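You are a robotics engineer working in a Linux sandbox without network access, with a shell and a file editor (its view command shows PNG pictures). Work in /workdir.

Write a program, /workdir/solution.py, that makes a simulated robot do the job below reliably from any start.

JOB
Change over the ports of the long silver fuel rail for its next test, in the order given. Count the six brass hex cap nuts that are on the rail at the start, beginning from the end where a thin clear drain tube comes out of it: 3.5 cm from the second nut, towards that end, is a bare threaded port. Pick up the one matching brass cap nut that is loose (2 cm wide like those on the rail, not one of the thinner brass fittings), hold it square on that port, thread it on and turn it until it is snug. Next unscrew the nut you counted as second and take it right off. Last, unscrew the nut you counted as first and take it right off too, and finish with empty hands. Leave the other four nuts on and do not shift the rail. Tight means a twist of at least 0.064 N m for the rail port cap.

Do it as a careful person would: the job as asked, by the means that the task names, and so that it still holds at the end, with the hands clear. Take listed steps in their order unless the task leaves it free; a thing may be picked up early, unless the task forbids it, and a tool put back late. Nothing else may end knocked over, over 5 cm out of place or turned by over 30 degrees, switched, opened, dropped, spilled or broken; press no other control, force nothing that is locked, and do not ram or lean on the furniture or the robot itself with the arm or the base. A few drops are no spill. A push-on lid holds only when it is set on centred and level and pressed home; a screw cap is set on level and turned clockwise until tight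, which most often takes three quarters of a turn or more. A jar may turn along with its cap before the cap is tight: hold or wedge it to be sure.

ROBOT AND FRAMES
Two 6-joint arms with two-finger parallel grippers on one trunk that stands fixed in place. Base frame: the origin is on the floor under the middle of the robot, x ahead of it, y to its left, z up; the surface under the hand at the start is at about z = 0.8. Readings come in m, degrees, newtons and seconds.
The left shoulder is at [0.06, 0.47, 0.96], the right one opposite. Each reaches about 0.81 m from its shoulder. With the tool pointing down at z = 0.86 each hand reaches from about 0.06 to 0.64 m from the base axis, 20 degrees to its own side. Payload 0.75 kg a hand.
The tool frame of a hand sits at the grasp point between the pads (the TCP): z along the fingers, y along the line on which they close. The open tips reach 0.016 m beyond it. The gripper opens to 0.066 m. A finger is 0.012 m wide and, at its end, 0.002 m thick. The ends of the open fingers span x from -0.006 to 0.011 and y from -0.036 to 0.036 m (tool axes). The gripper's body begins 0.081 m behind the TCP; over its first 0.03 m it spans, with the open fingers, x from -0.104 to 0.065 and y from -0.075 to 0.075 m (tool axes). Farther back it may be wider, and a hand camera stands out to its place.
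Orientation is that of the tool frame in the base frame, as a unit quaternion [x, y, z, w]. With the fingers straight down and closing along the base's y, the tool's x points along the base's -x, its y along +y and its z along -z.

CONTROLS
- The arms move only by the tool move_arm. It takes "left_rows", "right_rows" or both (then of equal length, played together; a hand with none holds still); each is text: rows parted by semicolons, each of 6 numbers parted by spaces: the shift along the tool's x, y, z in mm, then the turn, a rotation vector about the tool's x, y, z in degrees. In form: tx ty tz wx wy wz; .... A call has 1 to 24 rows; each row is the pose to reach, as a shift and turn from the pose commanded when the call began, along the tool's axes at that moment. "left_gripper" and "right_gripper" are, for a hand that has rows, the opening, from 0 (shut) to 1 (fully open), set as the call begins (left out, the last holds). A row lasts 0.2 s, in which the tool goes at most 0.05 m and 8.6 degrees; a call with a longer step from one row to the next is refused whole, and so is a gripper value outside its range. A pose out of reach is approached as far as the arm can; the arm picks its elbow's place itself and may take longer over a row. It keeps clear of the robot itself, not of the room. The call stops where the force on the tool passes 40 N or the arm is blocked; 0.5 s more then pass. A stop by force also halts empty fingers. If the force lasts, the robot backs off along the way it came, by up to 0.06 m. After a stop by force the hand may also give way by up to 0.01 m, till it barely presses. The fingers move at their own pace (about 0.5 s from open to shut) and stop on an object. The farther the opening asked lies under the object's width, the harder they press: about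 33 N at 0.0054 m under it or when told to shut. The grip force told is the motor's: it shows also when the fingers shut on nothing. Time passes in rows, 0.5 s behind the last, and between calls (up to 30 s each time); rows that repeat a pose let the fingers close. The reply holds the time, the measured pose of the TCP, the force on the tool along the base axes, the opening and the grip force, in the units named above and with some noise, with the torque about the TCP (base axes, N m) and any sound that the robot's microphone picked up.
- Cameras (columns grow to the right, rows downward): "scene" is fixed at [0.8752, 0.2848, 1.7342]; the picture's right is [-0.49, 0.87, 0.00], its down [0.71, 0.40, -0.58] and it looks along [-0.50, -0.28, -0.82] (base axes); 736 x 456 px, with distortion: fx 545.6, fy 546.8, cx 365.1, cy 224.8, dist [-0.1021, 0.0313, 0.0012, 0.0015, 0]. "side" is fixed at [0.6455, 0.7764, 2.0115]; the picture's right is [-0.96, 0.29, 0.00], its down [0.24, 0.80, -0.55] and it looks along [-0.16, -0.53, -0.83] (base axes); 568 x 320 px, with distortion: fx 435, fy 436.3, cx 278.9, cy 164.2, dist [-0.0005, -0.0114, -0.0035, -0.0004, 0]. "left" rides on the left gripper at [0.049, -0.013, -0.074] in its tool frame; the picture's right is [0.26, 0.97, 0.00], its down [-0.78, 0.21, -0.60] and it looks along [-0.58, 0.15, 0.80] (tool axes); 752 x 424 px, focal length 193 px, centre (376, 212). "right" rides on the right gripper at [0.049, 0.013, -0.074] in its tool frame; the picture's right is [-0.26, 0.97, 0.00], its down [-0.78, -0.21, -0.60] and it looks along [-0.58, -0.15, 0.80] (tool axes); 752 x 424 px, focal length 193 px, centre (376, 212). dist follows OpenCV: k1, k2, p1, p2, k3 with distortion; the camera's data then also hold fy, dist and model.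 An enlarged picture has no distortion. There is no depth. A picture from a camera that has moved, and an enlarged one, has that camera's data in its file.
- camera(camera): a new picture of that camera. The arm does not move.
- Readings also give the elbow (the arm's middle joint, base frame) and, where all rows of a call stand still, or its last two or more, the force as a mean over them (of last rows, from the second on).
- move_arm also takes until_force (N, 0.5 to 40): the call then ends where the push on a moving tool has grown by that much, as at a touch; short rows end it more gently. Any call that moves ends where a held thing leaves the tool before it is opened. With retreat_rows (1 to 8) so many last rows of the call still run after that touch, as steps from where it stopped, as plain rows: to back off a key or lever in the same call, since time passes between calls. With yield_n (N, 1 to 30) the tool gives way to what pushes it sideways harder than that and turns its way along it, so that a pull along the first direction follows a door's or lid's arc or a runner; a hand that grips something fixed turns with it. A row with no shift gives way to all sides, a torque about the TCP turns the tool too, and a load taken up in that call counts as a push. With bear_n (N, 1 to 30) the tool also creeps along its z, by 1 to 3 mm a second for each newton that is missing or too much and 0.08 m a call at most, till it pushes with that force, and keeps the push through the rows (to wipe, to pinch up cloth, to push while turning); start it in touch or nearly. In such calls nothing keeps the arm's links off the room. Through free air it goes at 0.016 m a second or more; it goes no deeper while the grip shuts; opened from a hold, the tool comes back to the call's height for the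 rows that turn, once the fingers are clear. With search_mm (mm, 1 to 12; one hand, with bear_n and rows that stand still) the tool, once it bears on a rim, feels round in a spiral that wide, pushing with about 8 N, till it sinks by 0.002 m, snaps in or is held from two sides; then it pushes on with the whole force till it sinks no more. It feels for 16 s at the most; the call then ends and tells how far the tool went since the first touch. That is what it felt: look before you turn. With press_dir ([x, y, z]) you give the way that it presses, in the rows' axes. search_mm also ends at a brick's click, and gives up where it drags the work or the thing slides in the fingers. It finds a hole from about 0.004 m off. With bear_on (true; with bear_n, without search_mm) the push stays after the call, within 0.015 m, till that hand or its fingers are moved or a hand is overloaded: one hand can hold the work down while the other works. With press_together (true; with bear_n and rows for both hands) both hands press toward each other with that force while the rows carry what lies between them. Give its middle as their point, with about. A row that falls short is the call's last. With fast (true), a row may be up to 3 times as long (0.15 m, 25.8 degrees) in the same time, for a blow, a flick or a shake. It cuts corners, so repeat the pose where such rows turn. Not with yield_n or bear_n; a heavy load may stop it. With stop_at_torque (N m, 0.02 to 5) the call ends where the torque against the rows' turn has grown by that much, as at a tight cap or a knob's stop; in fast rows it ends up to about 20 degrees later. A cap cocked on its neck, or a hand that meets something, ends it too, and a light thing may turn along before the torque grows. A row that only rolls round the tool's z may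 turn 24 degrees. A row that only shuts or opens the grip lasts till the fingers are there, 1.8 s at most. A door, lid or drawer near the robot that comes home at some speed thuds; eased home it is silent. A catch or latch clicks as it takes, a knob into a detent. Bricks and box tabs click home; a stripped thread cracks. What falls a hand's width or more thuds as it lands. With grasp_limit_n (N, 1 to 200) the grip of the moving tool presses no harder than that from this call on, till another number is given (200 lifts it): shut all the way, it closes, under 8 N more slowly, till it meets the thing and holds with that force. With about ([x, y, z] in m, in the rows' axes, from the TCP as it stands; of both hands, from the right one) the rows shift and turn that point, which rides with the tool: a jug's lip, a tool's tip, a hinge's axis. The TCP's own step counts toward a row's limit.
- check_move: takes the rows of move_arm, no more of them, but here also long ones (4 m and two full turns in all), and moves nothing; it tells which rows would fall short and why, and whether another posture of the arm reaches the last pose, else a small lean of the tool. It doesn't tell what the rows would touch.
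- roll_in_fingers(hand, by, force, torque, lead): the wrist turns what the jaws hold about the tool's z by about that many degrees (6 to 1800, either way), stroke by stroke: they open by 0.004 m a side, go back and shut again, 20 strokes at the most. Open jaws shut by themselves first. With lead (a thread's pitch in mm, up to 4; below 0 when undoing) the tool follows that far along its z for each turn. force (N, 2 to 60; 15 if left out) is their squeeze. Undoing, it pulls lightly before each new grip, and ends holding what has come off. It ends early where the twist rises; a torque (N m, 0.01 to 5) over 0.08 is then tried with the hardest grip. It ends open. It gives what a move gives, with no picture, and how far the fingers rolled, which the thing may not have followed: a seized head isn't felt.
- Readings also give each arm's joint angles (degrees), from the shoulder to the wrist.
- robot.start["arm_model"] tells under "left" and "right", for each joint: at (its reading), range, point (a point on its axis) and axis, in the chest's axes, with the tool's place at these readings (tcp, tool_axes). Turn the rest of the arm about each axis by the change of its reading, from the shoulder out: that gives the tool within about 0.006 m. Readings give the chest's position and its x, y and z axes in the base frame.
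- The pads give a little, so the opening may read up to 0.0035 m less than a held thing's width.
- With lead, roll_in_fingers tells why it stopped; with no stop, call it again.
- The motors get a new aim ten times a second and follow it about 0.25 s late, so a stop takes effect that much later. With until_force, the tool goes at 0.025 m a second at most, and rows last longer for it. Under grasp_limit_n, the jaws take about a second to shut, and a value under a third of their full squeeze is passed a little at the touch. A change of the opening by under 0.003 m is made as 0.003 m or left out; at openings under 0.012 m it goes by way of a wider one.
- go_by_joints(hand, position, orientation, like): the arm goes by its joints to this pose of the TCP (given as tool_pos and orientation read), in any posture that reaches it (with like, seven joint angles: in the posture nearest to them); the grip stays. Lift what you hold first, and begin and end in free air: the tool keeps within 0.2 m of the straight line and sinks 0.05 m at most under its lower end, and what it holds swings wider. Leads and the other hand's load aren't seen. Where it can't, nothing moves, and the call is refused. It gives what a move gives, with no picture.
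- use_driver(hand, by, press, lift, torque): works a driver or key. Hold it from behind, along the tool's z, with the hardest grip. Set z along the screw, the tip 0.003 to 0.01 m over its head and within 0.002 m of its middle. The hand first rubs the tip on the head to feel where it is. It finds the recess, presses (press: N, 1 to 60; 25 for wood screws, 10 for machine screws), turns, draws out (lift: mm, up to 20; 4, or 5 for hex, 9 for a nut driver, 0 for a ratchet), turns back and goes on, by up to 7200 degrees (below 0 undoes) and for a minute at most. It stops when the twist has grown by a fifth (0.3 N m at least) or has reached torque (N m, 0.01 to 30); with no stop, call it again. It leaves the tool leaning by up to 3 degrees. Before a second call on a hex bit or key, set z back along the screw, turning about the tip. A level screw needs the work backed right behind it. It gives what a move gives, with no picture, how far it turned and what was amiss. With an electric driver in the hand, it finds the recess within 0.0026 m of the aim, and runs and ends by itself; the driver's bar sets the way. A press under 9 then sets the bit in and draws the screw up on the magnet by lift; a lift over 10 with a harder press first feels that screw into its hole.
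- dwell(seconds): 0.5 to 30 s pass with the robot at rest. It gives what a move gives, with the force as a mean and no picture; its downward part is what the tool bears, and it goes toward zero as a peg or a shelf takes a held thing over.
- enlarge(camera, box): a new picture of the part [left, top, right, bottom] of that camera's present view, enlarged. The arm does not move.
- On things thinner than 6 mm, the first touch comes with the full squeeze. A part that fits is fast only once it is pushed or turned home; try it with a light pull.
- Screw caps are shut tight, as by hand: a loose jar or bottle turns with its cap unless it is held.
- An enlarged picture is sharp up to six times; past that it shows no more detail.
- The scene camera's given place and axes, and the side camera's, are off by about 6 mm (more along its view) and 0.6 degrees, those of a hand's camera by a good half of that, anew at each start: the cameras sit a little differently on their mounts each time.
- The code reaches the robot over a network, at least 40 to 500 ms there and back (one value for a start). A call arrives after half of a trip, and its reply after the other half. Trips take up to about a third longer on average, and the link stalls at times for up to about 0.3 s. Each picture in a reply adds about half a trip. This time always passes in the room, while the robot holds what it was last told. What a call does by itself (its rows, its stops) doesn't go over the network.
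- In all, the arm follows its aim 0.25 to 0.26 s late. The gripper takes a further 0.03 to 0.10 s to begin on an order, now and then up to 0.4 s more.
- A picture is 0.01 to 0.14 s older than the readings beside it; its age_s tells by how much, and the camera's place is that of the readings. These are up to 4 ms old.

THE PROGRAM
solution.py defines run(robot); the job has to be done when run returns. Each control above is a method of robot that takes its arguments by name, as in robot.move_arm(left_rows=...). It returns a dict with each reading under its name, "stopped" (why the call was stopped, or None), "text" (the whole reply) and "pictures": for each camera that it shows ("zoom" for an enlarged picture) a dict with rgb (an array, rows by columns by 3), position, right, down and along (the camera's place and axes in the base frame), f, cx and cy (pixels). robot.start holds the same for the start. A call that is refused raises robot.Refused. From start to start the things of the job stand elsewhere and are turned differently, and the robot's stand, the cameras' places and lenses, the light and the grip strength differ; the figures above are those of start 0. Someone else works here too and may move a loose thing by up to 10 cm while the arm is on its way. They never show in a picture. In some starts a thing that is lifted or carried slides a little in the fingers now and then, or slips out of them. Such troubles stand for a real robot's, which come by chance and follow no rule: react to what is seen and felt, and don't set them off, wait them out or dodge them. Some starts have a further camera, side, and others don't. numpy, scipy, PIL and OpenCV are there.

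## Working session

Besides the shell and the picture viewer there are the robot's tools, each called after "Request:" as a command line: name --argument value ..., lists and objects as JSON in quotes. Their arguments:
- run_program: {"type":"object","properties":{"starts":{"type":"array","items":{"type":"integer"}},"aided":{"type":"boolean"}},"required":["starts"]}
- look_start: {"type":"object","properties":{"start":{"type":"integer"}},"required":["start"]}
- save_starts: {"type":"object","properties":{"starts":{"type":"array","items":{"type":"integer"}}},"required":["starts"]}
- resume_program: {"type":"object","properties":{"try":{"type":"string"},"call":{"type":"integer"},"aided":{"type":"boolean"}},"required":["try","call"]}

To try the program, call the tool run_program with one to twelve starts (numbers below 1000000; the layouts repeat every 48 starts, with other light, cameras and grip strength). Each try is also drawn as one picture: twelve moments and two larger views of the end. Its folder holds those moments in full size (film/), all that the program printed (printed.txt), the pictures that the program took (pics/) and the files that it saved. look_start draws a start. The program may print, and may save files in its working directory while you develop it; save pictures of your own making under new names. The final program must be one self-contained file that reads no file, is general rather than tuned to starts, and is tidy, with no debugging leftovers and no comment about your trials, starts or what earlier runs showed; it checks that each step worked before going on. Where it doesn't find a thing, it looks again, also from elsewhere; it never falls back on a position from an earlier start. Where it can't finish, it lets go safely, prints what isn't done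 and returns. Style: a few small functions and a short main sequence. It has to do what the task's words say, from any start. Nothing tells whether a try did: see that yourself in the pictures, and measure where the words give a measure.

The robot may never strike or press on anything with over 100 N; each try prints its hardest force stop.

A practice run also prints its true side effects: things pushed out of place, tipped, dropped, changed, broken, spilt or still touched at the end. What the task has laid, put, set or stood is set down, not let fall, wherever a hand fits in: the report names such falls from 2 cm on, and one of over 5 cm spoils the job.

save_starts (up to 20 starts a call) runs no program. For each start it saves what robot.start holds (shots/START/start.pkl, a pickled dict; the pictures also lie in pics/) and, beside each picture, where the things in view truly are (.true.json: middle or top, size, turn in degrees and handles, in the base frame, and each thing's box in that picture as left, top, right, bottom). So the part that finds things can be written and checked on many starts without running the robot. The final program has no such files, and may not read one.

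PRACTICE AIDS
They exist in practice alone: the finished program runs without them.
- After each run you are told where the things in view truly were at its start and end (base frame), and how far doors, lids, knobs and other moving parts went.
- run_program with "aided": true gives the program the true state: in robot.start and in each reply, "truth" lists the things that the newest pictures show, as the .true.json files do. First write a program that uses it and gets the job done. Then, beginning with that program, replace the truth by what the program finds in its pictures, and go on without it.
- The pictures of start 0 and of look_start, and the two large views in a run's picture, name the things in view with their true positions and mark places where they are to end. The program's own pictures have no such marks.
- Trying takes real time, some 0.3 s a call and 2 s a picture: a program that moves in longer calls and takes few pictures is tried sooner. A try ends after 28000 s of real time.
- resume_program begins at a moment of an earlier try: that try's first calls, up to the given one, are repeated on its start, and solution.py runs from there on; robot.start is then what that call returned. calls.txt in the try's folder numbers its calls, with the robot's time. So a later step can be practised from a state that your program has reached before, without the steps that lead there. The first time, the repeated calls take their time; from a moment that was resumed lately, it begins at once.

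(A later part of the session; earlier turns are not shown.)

```bash
cd /workdir; mkdir -p dev; cat > dev/ov.py <<'E'
import pickle,json,glob,numpy as np,cv2,os
for s in range(48):
    if not os.path.exists(f'shots/{s}'): continue
    d=pickle.load(open(f'shots/{s}/start.pkl','rb'))
    th={}
    for f in glob.glob(f'shots/{s}/pics/*.true.json'):
        for t in json.load(open(f))['things']:
            th[(t['name'],tuple(t.get('centre',t.get('top',[]))))]=t
    print(s,list(d['pictures']),d['pictures']['scene']['position'],d['pictures']['scene']['rgb'].shape,d['pictures']['scene']['f'],d['left_tool_pos'],d['right_tool_pos'],d['chest position'], d['pictures']['left']['f'])
    print('   ',[(k[0][:9],k[1],t.get('yaw'),t.get('tilt')) for k,t in sorted(th.items()) if k[0]!='rail port cap' or t['foot_top_z'][0]<th[[q for q in th if q[0].startswith('fuel')][0]]['foot_top_z'][0]+0.06])
    print('   ',sorted([k[1] for k,t in th.items() if k[0]=='rail port cap'],key=lambda p:p[1]))
E
python3 dev/ov.py; python3 -c "import cv2,scipy,numpy;print(cv2.__version__,scipy.__version__,numpy.__version__)"; python3 -c "import torch" ; python3 -c "import sklearn"; python3 -c "import matplotlib"; which gcc
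```

```text
0 ['scene', 'right', 'left', 'side'] [0.8752 0.2848 1.7342] (456, 736, 3) 545.6 [0.3044, 0.1815, 1.0767] [0.2767, -0.0862, 1.0664] [0.0001, 0.0001, 0.9598] 193.2
    [('fuel rail', (0.505, 0.061, 0.844), 2.0, 0), ('holder dr', (0.529, 0.029, 0.845), None, None), ('rail port', (0.35, -0.05, 0.811), -90.0, 0)]
    [(0.598, -0.203, 0.879), (0.597, -0.167, 0.879), (0.594, -0.09, 0.879), (0.592, -0.054, 0.879), (0.35, -0.05, 0.811), (0.586, 0.094, 0.879), (0.579, 0.276, 0.879)]
1 ['scene', 'right', 'left', 'side'] [ 0.8192 -0.269   1.7292] (456, 736, 3) 461.6 [0.3167, 0.1576, 1.0409] [0.2709, -0.1043, 1.0697] [-0.0001, 0.0, 0.9601] 193.2
    [('fuel rail', (0.513, 0.096, 0.844), 177.0, 0), ('holder dr', (0.492, 0.13, 0.845), None, None), ('rail drai', (0.243, -0.202, 0.838), None, None), ('rail port', (0.35, 0.0, 0.811), -90.0, 0)]
    [(0.421, -0.112, 0.879), (0.35, 0.0, 0.811), (0.429, 0.07, 0.879), (0.436, 0.218, 0.879), (0.438, 0.254, 0.879), (0.442, 0.331, 0.879), (0.444, 0.367, 0.879)]
2 ['scene', 'right', 'left', 'side'] [ 0.5431 -0.4855  1.5905] (456, 736, 3) 496.2 [0.2986, 0.1914, 1.0859] [0.2836, -0.0604, 1.0625] [-0.0, 0.0002, 0.96] 193.2
    [('fuel rail', (0.553, 0.197, 0.844), 180.0, 0), ('holder dr', (0.53, 0.23, 0.845), None, None), ('rail drai', (0.31, -0.121, 0.795), None, None), ('rail port', (0.4, 0.0, 0.811), -90.0, 0)]
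    [(0.471, -0.015, 0.879), (0.4, 0.0, 0.811), (0.471, 0.166, 0.879), (0.47, 0.315, 0.879), (0.47, 0.351, 0.879), (0.47, 0.428, 0.879), (0.47, 0.464, 0.879)]
3 ['scene', 'right', 'left', 'side'] [ 1.0457 -0.7408  1.6915] (456, 736, 3) 564.1 [0.2711, 0.1033, 1.0845] [0.3042, -0.1822, 1.1261] [-0.0, -0.0, 0.9602] 193.2
    [('fuel rail', (0.477, 0.047, 0.844), -179.0, 0), ('holder dr', (0.454, 0.079, 0.845), None, None), ('rail drai', (0.239, -0.3, 0.838), None, None), ('rail port', (0.3, 0.0, 0.811), -90.0, 0)]
    [(0.401, -0.167, 0.879), (0.3, 0.0, 0.811), (0.396, 0.014, 0.879), (0.391, 0.163, 0.879), (0.39, 0.199, 0.879), (0.388, 0.276, 0.879), (0.386, 0.312, 0.879)]
4 ['scene', 'right', 'left', 'side'] [ 0.9071 -0.3971  1.5771] (456, 736, 3) 466.3 [0.3156, 0.1614, 1.0421] [0.3355, -0.1135, 1.0407] [-0.0001, 0.0001, 0.96] 193.2
    [('fuel rail', (0.522, 0.086, 0.844), 179.0, 0), ('holder dr', (0.5, 0.119, 0.845), None, None), ('rail drai', (0.263, -0.218, 0.835), None, None), ('rail port', (0.35, 0.0, 0.811), -90.0, 0)]
    [(0.437, -0.125, 0.879), (0.35, 0.0, 0.811), (0.439, 0.057, 0.879), (0.441, 0.205, 0.879), (0.442, 0.242, 0.879), (0.443, 0.318, 0.879), (0.443, 0.355, 0.879)]
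5 ['scene', 'right', 'left', 'side'] [ 0.8742 -0.4105  2.013 ] (456, 736, 3) 564.1 [0.3288, 0.2595, 1.1203] [0.2846, -0.0569, 1.0742] [-0.0, 0.0001, 0.9599] 193.2
    [('fuel rail', (0.58, 0.213, 0.844), -180.0, 0), ('holder dr', (0.557, 0.246, 0.845), None, None), ('rail drai', (0.334, -0.107, 0.808), None, None), ('rail port', (0.4, 0.0, 0.811), -90.0, 0)]
    [(0.4, 0.0, 0.811), (0.5, 0.0, 0.879), (0.498, 0.182, 0.879), (0.496, 0.33, 0.879), (0.496, 0.366, 0.879), (0.495, 0.443, 0.879), (0.494, 0.48, 0.879)]
6 ['scene', 'right', 'left', 'side'] [1.2137 0.3671 1.9643] (456, 736, 3) 564.1 [0.2639, 0.1211, 1.1057] [0.269, -0.1089, 1.0667] [-0.0001, -0.0001, 0.9601] 193.2
    [('fuel rail', (0.584, 0.054, 0.844), 178.0, 0), ('holder dr', (0.562, 0.087, 0.845), None, None), ('rail drai', (0.327, -0.257, 0.805), None, None), ('rail port', (0.4, -0.05, 0.811), -90.0, 0)]
    [(0.496, -0.156, 0.879), (0.4, -0.05, 0.811), (0.501, 0.026, 0.879), (0.505, 0.174, 0.879), (0.506, 0.211, 0.879), (0.508, 0.288, 0.879), (0.509, 0.324, 0.879)]
7 ['scene', 'right', 'left', 'side'] [ 1.008  -0.2296  1.5343] (456, 736, 3) 502.6 [0.3165, 0.1577, 1.0406] [0.3473, -0.0694, 1.04] [0.0001, 0.0001, 0.96] 193.2
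    [('fuel rail', (0.506, 0.139, 0.844), 179.0, 0), ('holder dr', (0.484, 0.172, 0.845), None, None), ('rail drai', (0.251, -0.172, 0.837), None, None), ('rail port', (0.35, 0.0, 0.811), -90.0, 0)]
    [(0.424, -0.073, 0.879), (0.35, 0.0, 0.811), (0.424, 0.109, 0.879), (0.424, 0.257, 0.879), (0.424, 0.293, 0.879), (0.423, 0.37, 0.879), (0.423, 0.406, 0.879)]
8 ['scene', 'right', 'left', 'side'] [ 1.1033 -0.0037  1.4947] (456, 736, 3) 564.1 [0.3305, 0.128, 1.0415] [0.2611, -0.1266, 1.0906] [-0.0003, 0.0, 0.96] 193.2
    [('A15 lead ', (0.688, 0.172, 0.808), -180.0, 90), ('fuel rail', (0.47, -0.021, 0.844), 2.0, 0), ('holder dr', (0.494, -0.053, 0.845), None, None), ('rail port', (0.3, -0.15, 0.811), -90.0, 0), ('small cen', (0.684, -0.029, 0.807), -90.0, 0), ('two-clip ', (0.655, 0.277, 0.802), None, None), ('two-clip ', (0.661, 0.275, 0.803), None, None), ('two-clip ', (0.651, 0.166, 0.808), -179.0, 90)]
    [(0.565, -0.285, 0.879), (0.563, -0.249, 0.879), (0.559, -0.172, 0.879), (0.3, -0.15, 0.811), (0.558, -0.136, 0.879), (0.551, 0.013, 0.879), (0.543, 0.194, 0.879)]
9 ['scene', 'right', 'left', 'side'] [1.1349 0.2753 1.5218] (456, 736, 3) 564.1 [0.3053, 0.1807, 1.0794] [0.336, -0.1119, 1.0402] [-0.0001, -0.0001, 0.96] 193.2
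    [('fuel rail', (0.548, 0.139, 0.844), -180.0, 0), ('holder dr', (0.525, 0.172, 0.845), None, None), ('rail drai', (0.303, -0.188, 0.816), None, None), ('rail port', (0.35, 0.05, 0.811), -90.0, 0)]
    [(0.468, -0.074, 0.879), (0.35, 0.05, 0.811), (0.466, 0.108, 0.879), (0.464, 0.256, 0.879), (0.464, 0.292, 0.879), (0.463, 0.369, 0.879), (0.462, 0.405, 0.879)]
10 ['scene', 'right', 'left', 'side'] [1.0469 0.1269 1.5321] (456, 736, 3) 564.1 [0.283, 0.0644, 1.0868] [0.3245, -0.1415, 1.0413] [0.0002, 0.0001, 0.9601] 193.2
    [('drilled c', (0.689, -0.245, 0.807), -90.0, 0), ('fuel rail', (0.466, -0.085, 0.844), 2.0, 0), ('holder dr', (0.49, -0.117, 0.845), None, None), ('large cen', (0.683, -0.132, 0.807), -90.0, 0), ('rail port', (0.3, -0.15, 0.811), -90.0, 0), ('small cen', (0.684, -0.029, 0.807), -90.0, 0)]
    [(0.562, -0.348, 0.879), (0.56, -0.312, 0.879), (0.556, -0.235, 0.879), (0.554, -0.199, 0.879), (0.3, -0.15, 0.811), (0.547, -0.051, 0.879), (0.538, 0.131, 0.879)]
11 ['scene', 'right', 'left', 'side'] [0.7691 0.5194 1.721 ] (456, 736, 3) 501.3 [0.3464, 0.2354, 1.0767] [0.3454, -0.0789, 1.0401] [0.0001, -0.0, 0.9599] 193.2
    [('drilled c', (0.689, -0.045, 0.807), -90.0, 0), ('fuel rail', (0.479, 0.127, 0.844), 177.0, 0), ('holder dr', (0.458, 0.161, 0.845), None, None), ('large cen', (0.683, 0.068, 0.807), -90.0, 0), ('rail drai', (0.213, -0.176, 0.841), None, None), ('rail port', (0.3, 0.05, 0.811), -90.0, 0), ('small cen', (0.684, 0.171, 0.807), -90.0, 0), ('two-clip ', (0.651, 0.366, 0.808), -179.0, 90)]
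    [(0.389, -0.082, 0.879), (0.3, 0.05, 0.811), (0.396, 0.1, 0.879), (0.401, 0.248, 0.879), (0.402, 0.284, 0.879), (0.405, 0.361, 0.879), (0.406, 0.397, 0.879)]
12 ['scene', 'right', 'left', 'side'] [ 0.9632 -0.3551  1.5705] (456, 736, 3) 471.1 [0.3126, 0.1666, 1.1116] [0.32, -0.1508, 1.0415] [-0.0001, -0.0001, 0.96] 193.2
    [('fuel rail', (0.514, 0.074, 0.844), 177.0, 0), ('holder dr', (0.493, 0.108, 0.845), None, None), ('rail drai', (0.246, -0.225, 0.838), None, None), ('rail port', (0.35, 0.0, 0.811), -90.0, 0)]
    [(0.423, -0.134, 0.879), (0.35, 0.0, 0.811), (0.43, 0.047, 0.879), (0.437, 0.196, 0.879), (0.438, 0.232, 0.879), (0.441, 0.309, 0.879), (0.443, 0.345, 0.879)]
13 ['scene', 'right', 'left', 'side'] [ 0.9896 -0.2901  1.5958] (456, 736, 3) 474.5 [0.3469, 0.2343, 1.0869] [0.2759, -0.0896, 1.1056] [-0.0001, 0.0, 0.9601] 193.2
    [('fuel rail', (0.568, 0.134, 0.844), 178.0, 0), ('holder dr', (0.546, 0.167, 0.845), None, None), ('rail drai', (0.314, -0.176, 0.797), None, None), ('rail port', (0.4, 0.0, 0.811), -90.0, 0)]
    [(0.48, -0.076, 0.879), (0.4, 0.0, 0.811), (0.485, 0.106, 0.879), (0.489, 0.254, 0.879), (0.49, 0.291, 0.879), (0.492, 0.368, 0.879), (0.493, 0.404, 0.879)]
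14 ['scene', 'right', 'left', 'side'] [ 0.5074 -0.5528  1.7274] (456, 736, 3) 424.7 [0.3679, 0.1993, 1.0416] [0.3237, -0.1436, 1.0415] [0.0, 0.0, 0.96] 193.2
    [('A15 lead ', (0.688, 0.172, 0.808), -180.0, 90), ('A15 unit ', (0.695, 0.272, 0.804), None, None), ('clip jaw ', (0.635, 0.39, 0.804), None, None), ('crocodile', (0.635, 0.377, 0.804), -90.0, 0), ('fuel rail', (0.462, -0.011, 0.844), -3.0, 0), ('holder dr', (0.483, -0.045, 0.845), None, None), ('rail port', (0.3, -0.15, 0.811), -90.0, 0), ('two-clip ', (0.654, 0.277, 0.802), None, None), ('two-clip ', (0.661, 0.275, 0.803), None, None), ('two-clip ', (0.651, 0.166, 0.808), -179.0, 90)]
    [(0.535, -0.281, 0.879), (0.536, -0.245, 0.879), (0.539, -0.168, 0.879), (0.3, -0.15, 0.811), (0.54, -0.132, 0.879), (0.545, 0.016, 0.879), (0.552, 0.198, 0.879)]
15 ['scene', 'right', 'left', 'side'] [1.3611 0.3655 1.6274] (456, 736, 3) 564.1 [0.3265, 0.1376, 1.0416] [0.3321, -0.1229, 1.0412] [-0.0, -0.0001, 0.9599] 193.2
    [('drilled c', (0.689, -0.095, 0.807), -90.0, 0), ('fuel rail', (0.45, 0.045, 0.844), -179.0, 0), ('holder dr', (0.427, 0.077, 0.845), None, None), ('large cen', (0.683, 0.018, 0.807), -90.0, 0), ('rail drai', (0.205, -0.282, 0.841), None, None), ('rail port', (0.3, 0.0, 0.811), -90.0, 0), ('small cen', (0.684, 0.121, 0.807), -90.0, 0), ('two-clip ', (0.651, 0.316, 0.808), -179.0, 90)]
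    [(0.374, -0.169, 0.879), (0.3, 0.0, 0.811), (0.369, 0.012, 0.879), (0.364, 0.161, 0.879), (0.363, 0.197, 0.879), (0.361, 0.274, 0.879), (0.359, 0.31, 0.879)]
16 ['scene', 'right', 'left', 'side'] [ 0.9765 -0.2386  1.6494] (456, 736, 3) 564.1 [0.2867, 0.0457, 1.0635] [0.2914, -0.301, 1.1643] [-0.0001, -0.0001, 0.9598] 193.2
    [('fuel rail', (0.473, -0.191, 0.844), -1.0, 0), ('holder dr', (0.495, -0.224, 0.845), None, None), ('rail port', (0.3, -0.25, 0.811), -90.0, 0), ('two-clip ', (0.651, 0.066, 0.808), -179.0, 90)]
    [(0.555, -0.459, 0.879), (0.555, -0.423, 0.879), (0.555, -0.346, 0.879), (0.555, -0.31, 0.879), (0.3, -0.25, 0.811), (0.555, -0.161, 0.879), (0.556, 0.02, 0.879)]
17 ['scene', 'right', 'left', 'side'] [1.0302 0.1107 1.6131] (456, 736, 3) 564.1 [0.2648, 0.1192, 1.1075] [0.3133, -0.1653, 1.1031] [-0.0001, -0.0001, 0.9598] 193.2
    [('fuel rail', (0.513, -0.033, 0.844), 0.0, 0), ('holder dr', (0.536, -0.066, 0.845), None, None), ('rail port', (0.35, -0.1, 0.811), -90.0, 0)]
    [(0.598, -0.3, 0.879), (0.598, -0.264, 0.879), (0.597, -0.187, 0.879), (0.597, -0.15, 0.879), (0.35, -0.1, 0.811), (0.595, -0.002, 0.879), (0.593, 0.18, 0.879)]
18 ['scene', 'right', 'left', 'side'] [ 0.6725 -0.4176  1.7471] (456, 736, 3) 466.9 [0.3208, 0.1507, 1.0659] [0.304, -0.1811, 1.0798] [0.0002, 0.0001, 0.9599] 193.2
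    [('fuel rail', (0.564, 0.065, 0.844), -178.0, 0), ('holder dr', (0.54, 0.097, 0.845), None, None), ('rail drai', (0.329, -0.263, 0.806), None, None), ('rail port', (0.4, -0.05, 0.811), -90.0, 0)]
    [(0.491, -0.15, 0.879), (0.4, -0.05, 0.811), (0.483, 0.031, 0.879), (0.476, 0.18, 0.879), (0.475, 0.216, 0.879), (0.471, 0.293, 0.879), (0.47, 0.329, 0.879)]
19 ['scene', 'right', 'left', 'side'] [ 1.0376 -0.3754  2.0431] (456, 736, 3) 564.1 [0.3649, 0.2047, 1.041] [0.2777, -0.0824, 1.078] [-0.0, -0.0, 0.9598] 193.2
    [('A15 lead ', (0.738, 0.222, 0.808), -180.0, 90), ('fuel rail', (0.523, -0.013, 0.844), -4.0, 0), ('holder dr', (0.543, -0.047, 0.845), None, None), ('rail port', (0.35, -0.1, 0.811), -90.0, 0), ('two-clip ', (0.705, 0.327, 0.802), None, None), ('two-clip ', (0.711, 0.325, 0.803), None, None), ('two-clip ', (0.701, 0.216, 0.808), -179.0, 90)]
    [(0.589, -0.285, 0.879), (0.591, -0.249, 0.879), (0.596, -0.172, 0.879), (0.598, -0.136, 0.879), (0.35, -0.1, 0.811), (0.607, 0.012, 0.879), (0.618, 0.193, 0.879)]
20 ['scene', 'right', 'left', 'side'] [ 0.864  -0.0449  1.7464] (456, 736, 3) 514.3 [0.3237, 0.1434, 1.0408] [0.3318, -0.1243, 1.0413] [0.0, -0.0001, 0.9602] 193.2
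    [('fuel rail', (0.503, 0.125, 0.844), 180.0, 0), ('holder dr', (0.48, 0.158, 0.845), None, None), ('rail drai', (0.25, -0.189, 0.837), None, None), ('rail port', (0.35, -0.05, 0.811), -90.0, 0)]
    [(0.422, -0.087, 0.879), (0.35, -0.05, 0.811), (0.421, 0.094, 0.879), (0.42, 0.243, 0.879), (0.42, 0.279, 0.879), (0.419, 0.356, 0.879), (0.419, 0.392, 0.879)]
21 ['scene', 'right', 'left', 'side'] [ 1.199  -0.201   1.4486] (456, 736, 3) 548.6 [0.3145, 0.1634, 1.0412] [0.3179, -0.1571, 1.042] [-0.0002, 0.0001, 0.96] 193.2
    [('fuel rail', (0.571, 0.052, 0.844), 177.0, 0), ('holder dr', (0.55, 0.086, 0.845), None, None), ('rail drai', (0.312, -0.253, 0.796), None, None), ('rail port', (0.4, 0.0, 0.811), -90.0, 0)]
    [(0.479, -0.156, 0.879), (0.4, 0.0, 0.811), (0.487, 0.026, 0.879), (0.494, 0.174, 0.879), (0.496, 0.21, 0.879), (0.5, 0.287, 0.879), (0.501, 0.323, 0.879)]
22 ['scene', 'right', 'left', 'side'] [ 0.7946 -0.5144  1.5543] (456, 736, 3) 466.5 [0.3336, 0.1187, 1.0409] [0.2647, -0.1185, 1.0698] [-0.0, -0.0002, 0.9601] 193.2
    [('fuel rail', (0.526, 0.084, 0.844), 180.0, 0), ('holder dr', (0.503, 0.117, 0.845), None, None), ('rail drai', (0.275, -0.236, 0.833), None, None), ('rail port', (0.35, 0.0, 0.811), -90.0, 0)]
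    [(0.446, -0.129, 0.879), (0.35, 0.0, 0.811), (0.444, 0.053, 0.879), (0.442, 0.202, 0.879), (0.442, 0.238, 0.879), (0.441, 0.315, 0.879), (0.441, 0.351, 0.879)]
23 ['scene', 'right', 'left', 'side'] [0.9103 0.2662 1.7276] (456, 736, 3) 564.1 [0.3175, 0.1574, 1.0417] [0.2651, -0.1179, 1.0996] [0.0002, 0.0, 0.9599] 193.2
    [('fuel rail', (0.535, 0.066, 0.844), -180.0, 0), ('holder dr', (0.512, 0.099, 0.845), None, None), ('rail drai', (0.297, -0.272, 0.815), None, None), ('rail port', (0.35, 0.0, 0.811), -90.0, 0)]
    [(0.455, -0.147, 0.879), (0.35, 0.0, 0.811), (0.453, 0.035, 0.879), (0.451, 0.183, 0.879), (0.451, 0.219, 0.879), (0.45, 0.296, 0.879), (0.449, 0.332, 0.879)]
24 ['scene', 'right', 'left', 'side'] [ 0.923  -0.4611  1.5204] (456, 736, 3) 469.9 [0.3227, 0.1453, 1.0415] [0.3167, -0.159, 1.0415] [-0.0, -0.0002, 0.9601] 193.2
    [('fuel rail', (0.515, 0.059, 0.844), -178.0, 0), ('holder dr', (0.491, 0.091, 0.845), None, None), ('rail drai', (0.272, -0.259, 0.834), None, None), ('rail port', (0.35, 0.0, 0.811), -90.0, 0)]
    [(0.441, -0.156, 0.879), (0.35, 0.0, 0.811), (0.434, 0.026, 0.879), (0.428, 0.174, 0.879), (0.427, 0.21, 0.879), (0.424, 0.287, 0.879), (0.423, 0.323, 0.879)]
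25 ['scene', 'right', 'left', 'side'] [0.9941 0.2862 1.7001] (456, 736, 3) 564.1 [0.3286, 0.1331, 1.0409] [0.3244, -0.1419, 1.0409] [0.0, -0.0001, 0.9599] 193.2
    [('fuel rail', (0.57, 0.096, 0.844), -179.0, 0), ('holder dr', (0.546, 0.128, 0.845), None, None), ('rail drai', (0.331, -0.229, 0.807), None, None), ('rail port', (0.4, 0.0, 0.811), -90.0, 0)]
    [(0.495, -0.118, 0.879), (0.4, 0.0, 0.811), (0.489, 0.063, 0.879), (0.484, 0.212, 0.879), (0.482, 0.248, 0.879), (0.48, 0.325, 0.879), (0.479, 0.361, 0.879)]
26 ['scene', 'right', 'left', 'side'] [1.0101 0.4534 1.546 ] (456, 736, 3) 564.1 [0.351, 0.299, 1.1072] [0.2897, -0.013, 1.0396] [-0.0001, -0.0001, 0.9599] 193.2
    [('fuel rail', (0.459, 0.192, 0.844), 178.0, 0), ('holder dr', (0.437, 0.226, 0.845), None, None), ('rail drai', (0.2, -0.129, 0.842), None, None), ('rail port', (0.3, 0.05, 0.811), -90.0, 0), ('two-clip ', (0.651, 0.366, 0.808), -179.0, 90)]
    [(0.373, -0.018, 0.879), (0.3, 0.05, 0.811), (0.376, 0.163, 0.879), (0.378, 0.312, 0.879), (0.379, 0.348, 0.879), (0.38, 0.425, 0.879), (0.381, 0.461, 0.879)]
27 ['scene', 'right', 'left', 'side'] [0.9944 0.1836 1.5612] (456, 736, 3) 564.1 [0.3206, 0.1514, 1.041] [0.3233, -0.1448, 1.0411] [0.0, 0.0002, 0.96] 193.2
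    [('A15 lead ', (0.688, 0.272, 0.808), -180.0, 90), ('drilled c', (0.689, -0.145, 0.807), -90.0, 0), ('fuel rail', (0.455, -0.056, 0.844), -1.0, 0), ('holder dr', (0.477, -0.089, 0.845), None, None), ('large cen', (0.683, -0.032, 0.807), -90.0, 0), ('rail port', (0.3, -0.05, 0.811), -90.0, 0), ('small cen', (0.684, 0.071, 0.807), -90.0, 0), ('two-clip ', (0.651, 0.266, 0.808), -179.0, 90)]
    [(0.538, -0.324, 0.879), (0.538, -0.287, 0.879), (0.537, -0.21, 0.879), (0.537, -0.174, 0.879), (0.3, -0.05, 0.811), (0.537, -0.026, 0.879), (0.537, 0.156, 0.879)]
28 ['scene', 'right', 'left', 'side'] [1.3589 0.2901 1.6824] (456, 736, 3) 564.1 [0.3227, 0.145, 1.0418] [0.322, -0.1477, 1.0414] [-0.0001, -0.0001, 0.96] 193.2
    [('fuel rail', (0.498, -0.061, 0.844), 0.0, 0), ('holder dr', (0.521, -0.094, 0.845), None, None), ('rail port', (0.35, -0.1, 0.811), -90.0, 0)]
    [(0.582, -0.328, 0.879), (0.582, -0.292, 0.879), (0.581, -0.215, 0.879), (0.581, -0.179, 0.879), (0.35, -0.1, 0.811), (0.58, -0.03, 0.879), (0.579, 0.151, 0.879)]
29 ['scene', 'right', 'left', 'side'] [0.9733 0.3161 1.5884] (456, 736, 3) 564.1 [0.3402, 0.2443, 1.104] [0.2796, -0.0783, 1.0935] [0.0, -0.0002, 0.96] 193.2
    [('fuel rail', (0.466, 0.036, 0.844), -2.0, 0), ('holder dr', (0.488, 0.003, 0.845), None, None), ('rail port', (0.3, -0.05, 0.811), -90.0, 0), ('two-clip ', (0.651, 0.266, 0.808), -179.0, 90)]
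    [(0.544, -0.233, 0.879), (0.544, -0.197, 0.879), (0.546, -0.12, 0.879), (0.546, -0.084, 0.879), (0.3, -0.05, 0.811), (0.549, 0.065, 0.879), (0.552, 0.246, 0.879)]
30 ['scene', 'right', 'left', 'side'] [ 1.0095 -0.4818  1.4714] (456, 736, 3) 481.2 [0.332, 0.1244, 1.0411] [0.3255, -0.1403, 1.0415] [-0.0001, -0.0001, 0.96] 193.2
    [('fuel rail', (0.583, 0.056, 0.844), -179.0, 0), ('holder dr', (0.56, 0.088, 0.845), None, None), ('rail drai', (0.34, -0.267, 0.811), None, None), ('rail port', (0.4, 0.05, 0.811), -90.0, 0)]
    [(0.506, -0.158, 0.879), (0.501, 0.024, 0.879), (0.4, 0.05, 0.811), (0.498, 0.172, 0.879), (0.497, 0.208, 0.879), (0.495, 0.285, 0.879), (0.494, 0.322, 0.879)]
31 ['scene', 'right', 'left', 'side'] [ 0.7324 -0.412   1.638 ] (456, 736, 3) 471.8 [0.3692, 0.2709, 1.0418] [0.3318, -0.1236, 1.041] [0.0001, -0.0001, 0.9599] 193.2
    [('A15 lead ', (0.688, 0.372, 0.808), -180.0, 90), ('drilled c', (0.689, -0.045, 0.807), -90.0, 0), ('fuel rail', (0.491, 0.131, 0.844), 179.0, 0), ('holder dr', (0.469, 0.164, 0.845), None, None), ('rail drai', (0.238, -0.204, 0.838), None, None), ('rail port', (0.3, 0.05, 0.811), -90.0, 0), ('small cen', (0.684, 0.171, 0.807), -90.0, 0), ('two-clip ', (0.655, 0.477, 0.802), None, None), ('two-clip ', (0.661, 0.475, 0.803), None, None), ('two-clip ', (0.651, 0.366, 0.808), -179.0, 90)]
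    [(0.406, -0.08, 0.879), (0.3, 0.05, 0.811), (0.408, 0.102, 0.879), (0.41, 0.25, 0.879), (0.41, 0.286, 0.879), (0.411, 0.363, 0.879), (0.412, 0.399, 0.879)]
32 ['scene', 'right', 'left', 'side'] [ 0.7438 -0.3535  1.7007] (456, 736, 3) 470.7 [0.3475, 0.2333, 1.042] [0.3351, -0.1154, 1.0411] [0.0001, 0.0001, 0.9599] 193.2
    [('fuel rail', (0.536, 0.13, 0.844), 179.0, 0), ('holder dr', (0.514, 0.163, 0.845), None, None), ('rail drai', (0.294, -0.205, 0.814), None, None), ('rail port', (0.35, 0.0, 0.811), -90.0, 0), ('two-clip ', (0.701, 0.316, 0.808), -179.0, 90)]
    [(0.453, -0.082, 0.879), (0.35, 0.0, 0.811), (0.454, 0.1, 0.879), (0.454, 0.249, 0.879), (0.454, 0.285, 0.879), (0.454, 0.362, 0.879), (0.454, 0.398, 0.879)]
33 ['scene', 'right', 'left', 'side'] [1.0768 0.9076 1.615 ] (456, 736, 3) 564.1 [0.322, 0.147, 1.0417] [0.3289, -0.1312, 1.0415] [0.0002, -0.0001, 0.9599] 193.2
    [('drilled c', (0.689, -0.095, 0.807), -90.0, 0), ('fuel rail', (0.472, 0.096, 0.844), -179.0, 0), ('holder dr', (0.449, 0.128, 0.845), None, None), ('large cen', (0.683, 0.018, 0.807), -90.0, 0), ('rail drai', (0.224, -0.222, 0.84), None, None), ('rail port', (0.3, 0.0, 0.811), -90.0, 0), ('small cen', (0.684, 0.121, 0.807), -90.0, 0), ('two-clip ', (0.651, 0.316, 0.808), -179.0, 90)]
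    [(0.394, -0.118, 0.879), (0.3, 0.0, 0.811), (0.39, 0.064, 0.879), (0.387, 0.212, 0.879), (0.386, 0.249, 0.879), (0.385, 0.326, 0.879), (0.384, 0.362, 0.879)]
34 ['scene', 'right', 'left', 'side'] [1.0019 0.6475 1.869 ] (456, 736, 3) 564.1 [0.3192, 0.1538, 1.0412] [0.2736, -0.097, 1.0912] [0.0, -0.0001, 0.9601] 193.2
    [('fuel rail', (0.465, 0.017, 0.844), 1.0, 0), ('holder dr', (0.489, -0.015, 0.845), None, None), ('rail port', (0.3, -0.05, 0.811), -90.0, 0), ('small cen', (0.684, 0.071, 0.807), -90.0, 0), ('two-clip ', (0.651, 0.266, 0.808), -179.0, 90)]
    [(0.557, -0.248, 0.879), (0.556, -0.211, 0.879), (0.553, -0.134, 0.879), (0.552, -0.098, 0.879), (0.3, -0.05, 0.811), (0.546, 0.05, 0.879), (0.539, 0.232, 0.879)]
35 ['scene', 'right', 'left', 'side'] [0.8113 0.4075 1.7296] (456, 736, 3) 525.4 [0.2731, 0.0987, 1.0641] [0.2791, -0.0795, 1.0825] [-0.0001, -0.0001, 0.9601] 193.2
    [('fuel rail', (0.494, 0.1, 0.844), 180.0, 0), ('holder dr', (0.471, 0.133, 0.845), None, None), ('rail drai', (0.242, -0.221, 0.838), None, None), ('rail port', (0.35, -0.05, 0.811), -90.0, 0)]
    [(0.413, -0.112, 0.879), (0.35, -0.05, 0.811), (0.412, 0.069, 0.879), (0.411, 0.218, 0.879), (0.411, 0.254, 0.879), (0.41, 0.331, 0.879), (0.41, 0.367, 0.879)]
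4.12.0 1.16.1 2.3.5Traceback (most recent call last):
  File "<string>", line 1, in <module>
    import torch
ModuleNotFoundError: No module named 'torch'
Traceback (most recent call last):
  File "<string>", line 1, in <module>
    import sklearn
ModuleNotFoundError: No module named 'sklearn'
Traceback (most recent call last):
  File "<string>", line 1, in <module>
    import matplotlib
ModuleNotFoundError: No module named 'matplotlib'
which: no gcc in (/usr/local/sbin:/usr/local/bin:/usr/sbin:/usr/bin:/sbin:/bin)
```

```bash
cd /workdir; cat > dev/mont.py <<'E'
import sys,cv2,numpy as np
def mont(fs,cols,out,scale=1.0,labels=None):
    ims=[cv2.imread(f) if isinstance(f,str) else f for f in fs]
    ims=[cv2.resize(i,None,fx=scale,fy=scale,interpolation=cv2.INTER_CUBIC if scale>1 else cv2.INTER_AREA) for i in ims]
    h=max(i.shape[0] for i in ims);w=max(i.shape[1] for i in ims)
    rows=(len(ims)+cols-1)//cols
    M=np.zeros((rows*h,cols*w,3),np.uint8)
    for k,i in enumerate(ims):
        r,c=divmod(k,cols);M[r*h:r*h+i.shape[0],c*w:c*w+i.shape[1]]=i
        l=labels[k] if labels else (fs[k][-22:] if isinstance(fs[k],str) else str(k))
        cv2.putText(M,l,(c*w+3,r*h+12),0,0.45,(0,255,255),1)
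    cv2.imwrite(out,M)
if __name__=='__main__':
    mont(sys.argv[4:],int(sys.argv[2]),sys.argv[1],float(sys.argv[3]))
E
python3 dev/mont.py dev/m.png 2 1 shots/{0,1,2,3,4,5}/pics/000_scene.png; python3 dev/mont.py dev/m2.png 2 1 shots/{6,7,8,9,10,11}/pics/000_scene.png
```

```text
(no output)
```

View /workdir/dev/m.png

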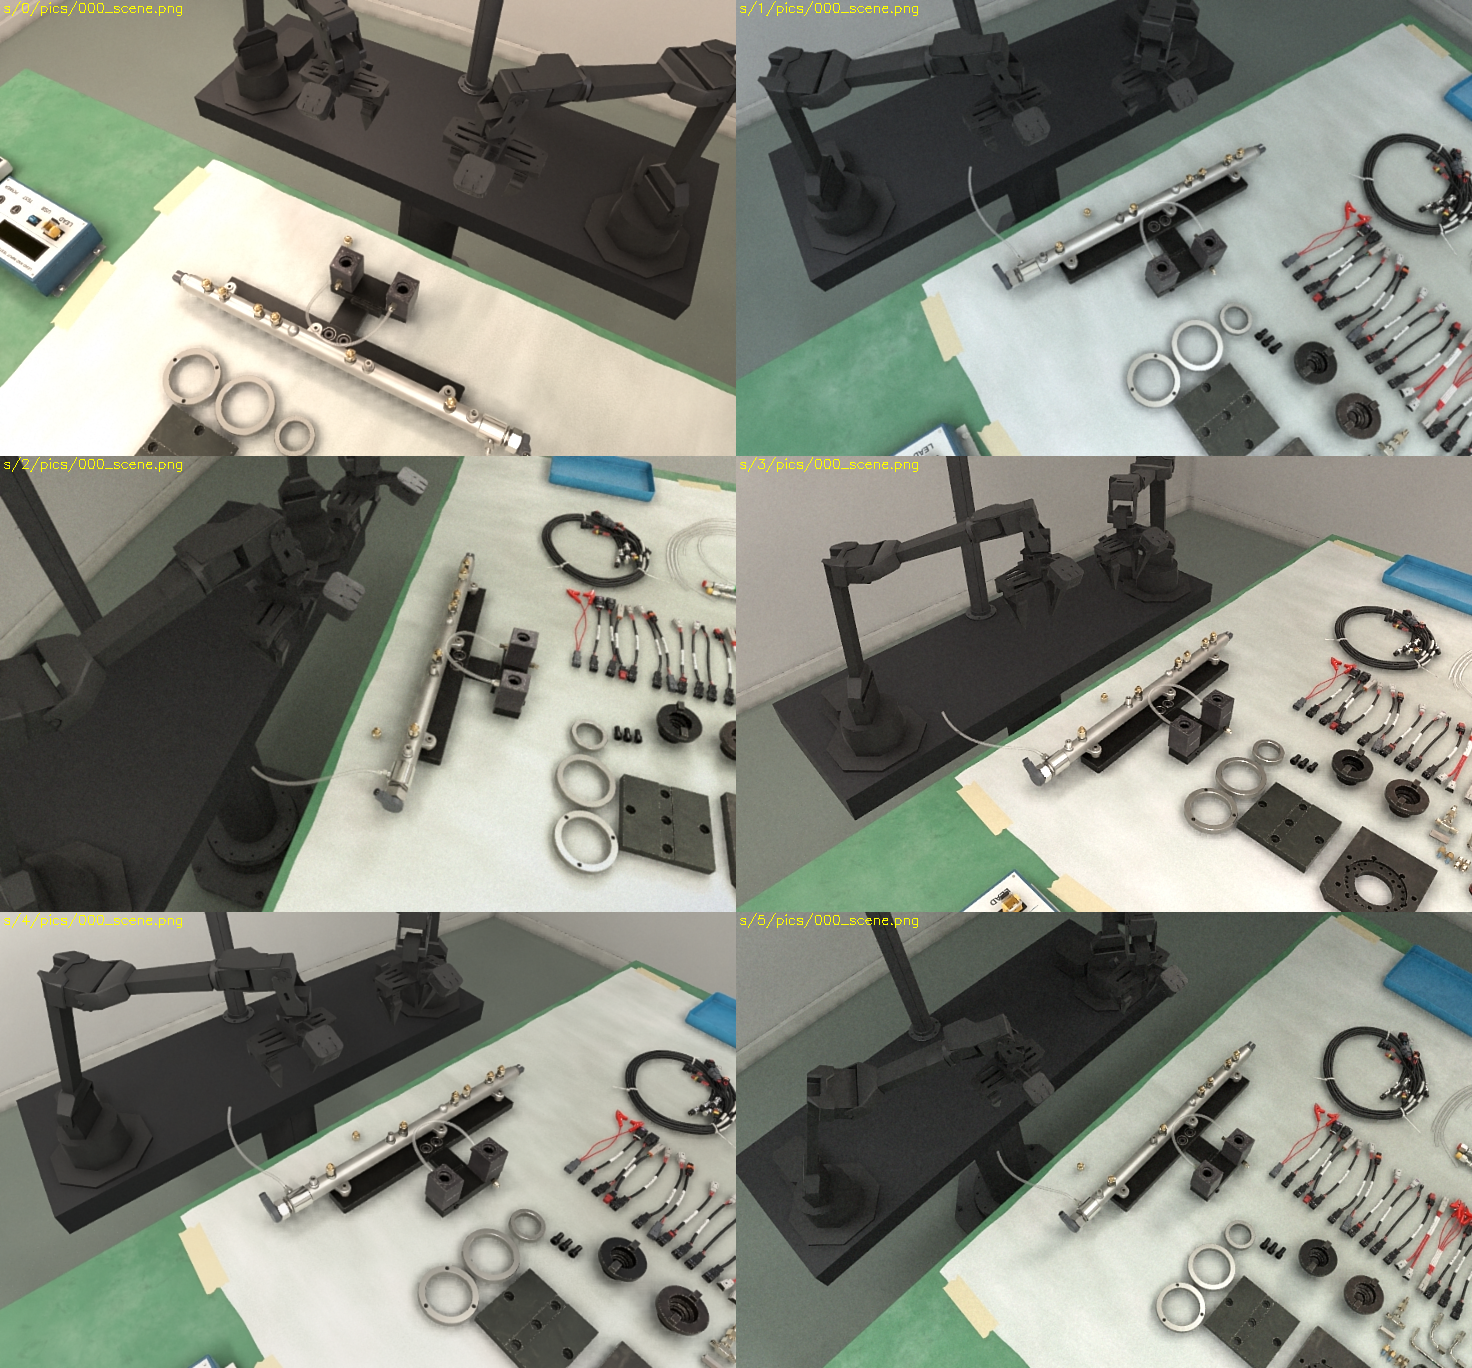

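View /workdir/dev/m2.png

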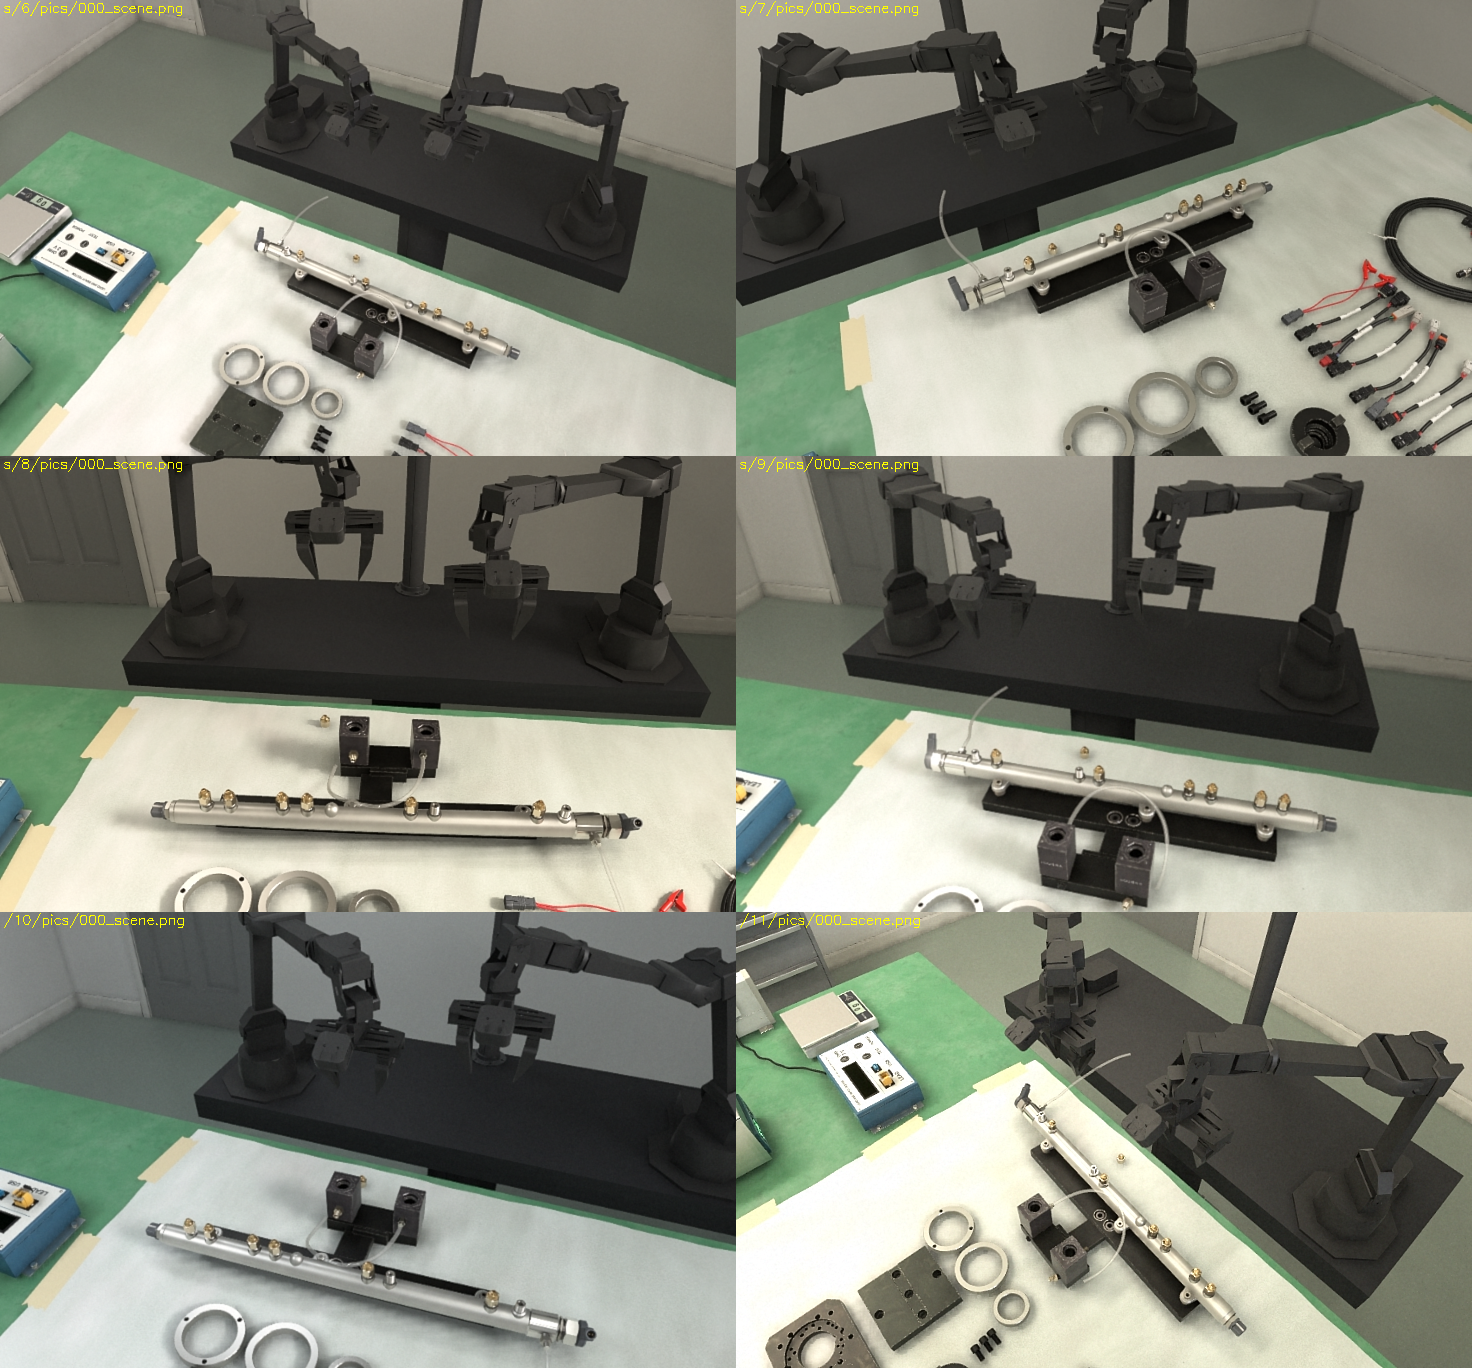

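```bash
cd /workdir; cat > dev/truth.py <<'E'
import pickle,json,glob,numpy as np,os
def truth(s):
    th={}
    for f in glob.glob(f'/workdir/shots/{s}/pics/*.true.json'):
        for t in json.load(open(f))['things']:
            th[(t['name'],tuple(t.get('centre',t.get('top',[]))))]=t
    caps=np.array([k[1] for k in th if k[0]=='rail port cap'])
    rail=[t for k,t in th.items() if k[0].startswith('fuel')][0]
    on=caps[caps[:,2]>0.85]; loose=caps[caps[:,2]<0.85]
    flip=abs(rail['yaw'])>90
    on=on[np.argsort(on[:,1]*(1 if flip else -1))]
    return on,loose[0] if len(loose) else None,rail
if __name__=='__main__':
    S=[];L=[]
    for s in range(48):
        if not os.path.exists(f'/workdir/shots/{s}'): continue
        on,loose,rail=truth(s)
        u=on[-1]-on[0];u/=np.linalg.norm(u);v=np.cross([0,0,1],u)
        S.append((on-on[0])@u)
        port=on[1]-0.035*u
        out=[]
        for p in (loose,port,on[1],on[0]):
            out.append('L%.3f R%.3f'%tuple(np.hypot(p[0]-.06,p[1]-y) for y in(.47,-.47)))
        print(s,int(rail['yaw']),' | '.join(out),np.round([(loose-on[0])@u,(loose-on[0])@v],3),np.round([(rail['centre']-on[0])@u,(rail['centre']-on[0])@v],3))
    print(np.mean(S,0),np.std(S,0))
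E
python3 dev/truth.py
```

```text
0 2 L0.595 R0.510 | L0.626 R0.796 | L0.647 R0.771 | L0.554 R0.909 [ 0.317 -0.242] [ 0.212 -0.082]
1 177 L0.552 R0.552 | L0.569 R0.624 | L0.544 R0.654 | L0.685 R0.508 [0.108 0.076] [ 0.212 -0.082]
2 180 L0.580 R0.580 | L0.533 R0.728 | L0.511 R0.757 | L0.636 R0.613 [0.015 0.071] [ 0.212 -0.082]
3 -179 L0.528 R0.528 | L0.596 R0.561 | L0.566 R0.589 | L0.723 R0.456 [0.17  0.096] [ 0.212 -0.083]
4 179 L0.552 R0.552 | L0.587 R0.621 | L0.561 R0.649 | L0.704 R0.511 [0.124 0.089] [ 0.212 -0.082]
5 -180 L0.580 R0.580 | L0.545 R0.757 | L0.524 R0.785 | L0.644 R0.644 [0.001 0.1  ] [ 0.212 -0.083]
6 178 L0.621 R0.540 | L0.650 R0.637 | L0.626 R0.664 | L0.763 R0.537 [0.103 0.099] [ 0.212 -0.082]
7 179 L0.552 R0.552 | L0.538 R0.655 | L0.513 R0.684 | L0.654 R0.539 [0.073 0.074] [ 0.212 -0.082]
8 2 L0.665 R0.400 | L0.646 R0.713 | L0.671 R0.689 | L0.556 R0.821 [ 0.332 -0.259] [ 0.211 -0.083]
9 -180 L0.510 R0.595 | L0.568 R0.678 | L0.544 R0.706 | L0.680 R0.569 [0.125 0.116] [ 0.212 -0.083]
10 2 L0.665 R0.400 | L0.687 R0.664 | L0.713 R0.642 | L0.586 R0.768 [ 0.269 -0.252] [ 0.212 -0.083]
11 177 L0.484 R0.573 | L0.525 R0.631 | L0.500 R0.662 | L0.643 R0.509 [0.129 0.094] [ 0.212 -0.083]
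12 177 L0.552 R0.552 | L0.588 R0.607 | L0.562 R0.636 | L0.705 R0.495 [0.131 0.079] [ 0.212 -0.082]
13 178 L0.580 R0.580 | L0.582 R0.687 | L0.560 R0.716 | L0.689 R0.576 [0.074 0.082] [ 0.212 -0.082]
14 -3 L0.665 R0.400 | L0.642 R0.713 | L0.664 R0.687 | L0.562 R0.830 [ 0.357 -0.239] [ 0.212 -0.083]
15 -179 L0.528 R0.528 | L0.582 R0.544 | L0.552 R0.573 | L0.712 R0.435 [0.171 0.069] [ 0.212 -0.083]
16 -1 L0.759 R0.326 | L0.775 R0.603 | L0.802 R0.584 | L0.670 R0.697 [ 0.271 -0.255] [ 0.211 -0.083]
17 0 L0.640 R0.470 | L0.691 R0.734 | L0.713 R0.711 | L0.607 R0.841 [ 0.277 -0.246] [ 0.212 -0.082]
18 -178 L0.621 R0.540 | L0.636 R0.630 | L0.610 R0.656 | L0.755 R0.537 [0.104 0.087] [ 0.212 -0.082]
19 -4 L0.640 R0.470 | L0.693 R0.754 | L0.713 R0.729 | L0.623 R0.867 [ 0.309 -0.25 ] [ 0.211 -0.082]
20 180 L0.595 R0.510 | L0.547 R0.641 | L0.521 R0.670 | L0.664 R0.527 [0.037 0.072] [ 0.211 -0.082]
21 177 L0.580 R0.580 | L0.641 R0.627 | L0.616 R0.654 | L0.753 R0.524 [0.152 0.086] [ 0.212 -0.082]
22 180 L0.552 R0.552 | L0.593 R0.621 | L0.567 R0.649 | L0.713 R0.515 [0.13  0.095] [ 0.212 -0.082]
23 -180 L0.552 R0.552 | L0.613 R0.613 | L0.586 R0.640 | L0.733 R0.510 [0.148 0.103] [ 0.212 -0.083]
24 -178 L0.552 R0.552 | L0.609 R0.594 | L0.581 R0.621 | L0.733 R0.494 [0.159 0.085] [ 0.212 -0.082]
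25 -179 L0.580 R0.580 | L0.617 R0.658 | L0.591 R0.684 | L0.731 R0.560 [0.121 0.091] [ 0.211 -0.082]
26 178 L0.484 R0.573 | L0.465 R0.676 | L0.441 R0.707 | L0.580 R0.550 [0.067 0.074] [ 0.211 -0.082]
27 -1 L0.573 R0.484 | L0.663 R0.676 | L0.688 R0.652 | L0.571 R0.787 [ 0.206 -0.237] [ 0.212 -0.082]
28 0 L0.640 R0.470 | L0.697 R0.704 | L0.721 R0.681 | L0.609 R0.809 [ 0.25  -0.231] [ 0.211 -0.082]
29 -2 L0.573 R0.484 | L0.614 R0.751 | L0.635 R0.725 | L0.541 R0.869 [ 0.3   -0.247] [ 0.211 -0.082]
30 -179 L0.540 R0.621 | L0.653 R0.637 | L0.627 R0.662 | L0.770 R0.544 [0.211 0.101] [ 0.212 -0.082]
31 179 L0.484 R0.573 | L0.532 R0.640 | L0.506 R0.670 | L0.650 R0.521 [0.129 0.108] [ 0.212 -0.082]
32 179 L0.552 R0.552 | L0.565 R0.664 | L0.540 R0.693 | L0.678 R0.552 [0.082 0.103] [ 0.212 -0.083]
33 -179 L0.528 R0.528 | L0.551 R0.599 | L0.523 R0.628 | L0.676 R0.485 [0.12  0.092] [ 0.212 -0.082]
34 1 L0.573 R0.484 | L0.619 R0.737 | L0.642 R0.712 | L0.535 R0.850 [ 0.273 -0.249] [ 0.212 -0.082]
35 180 L0.595 R0.510 | L0.560 R0.615 | L0.534 R0.644 | L0.681 R0.503 [0.062 0.063] [ 0.211 -0.082]
[0.         0.18168568 0.33016774 0.36631977 0.44332728 0.47948122] [0.         0.00048994 0.00025367 0.00039688 0.00037991 0.00044818]
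```

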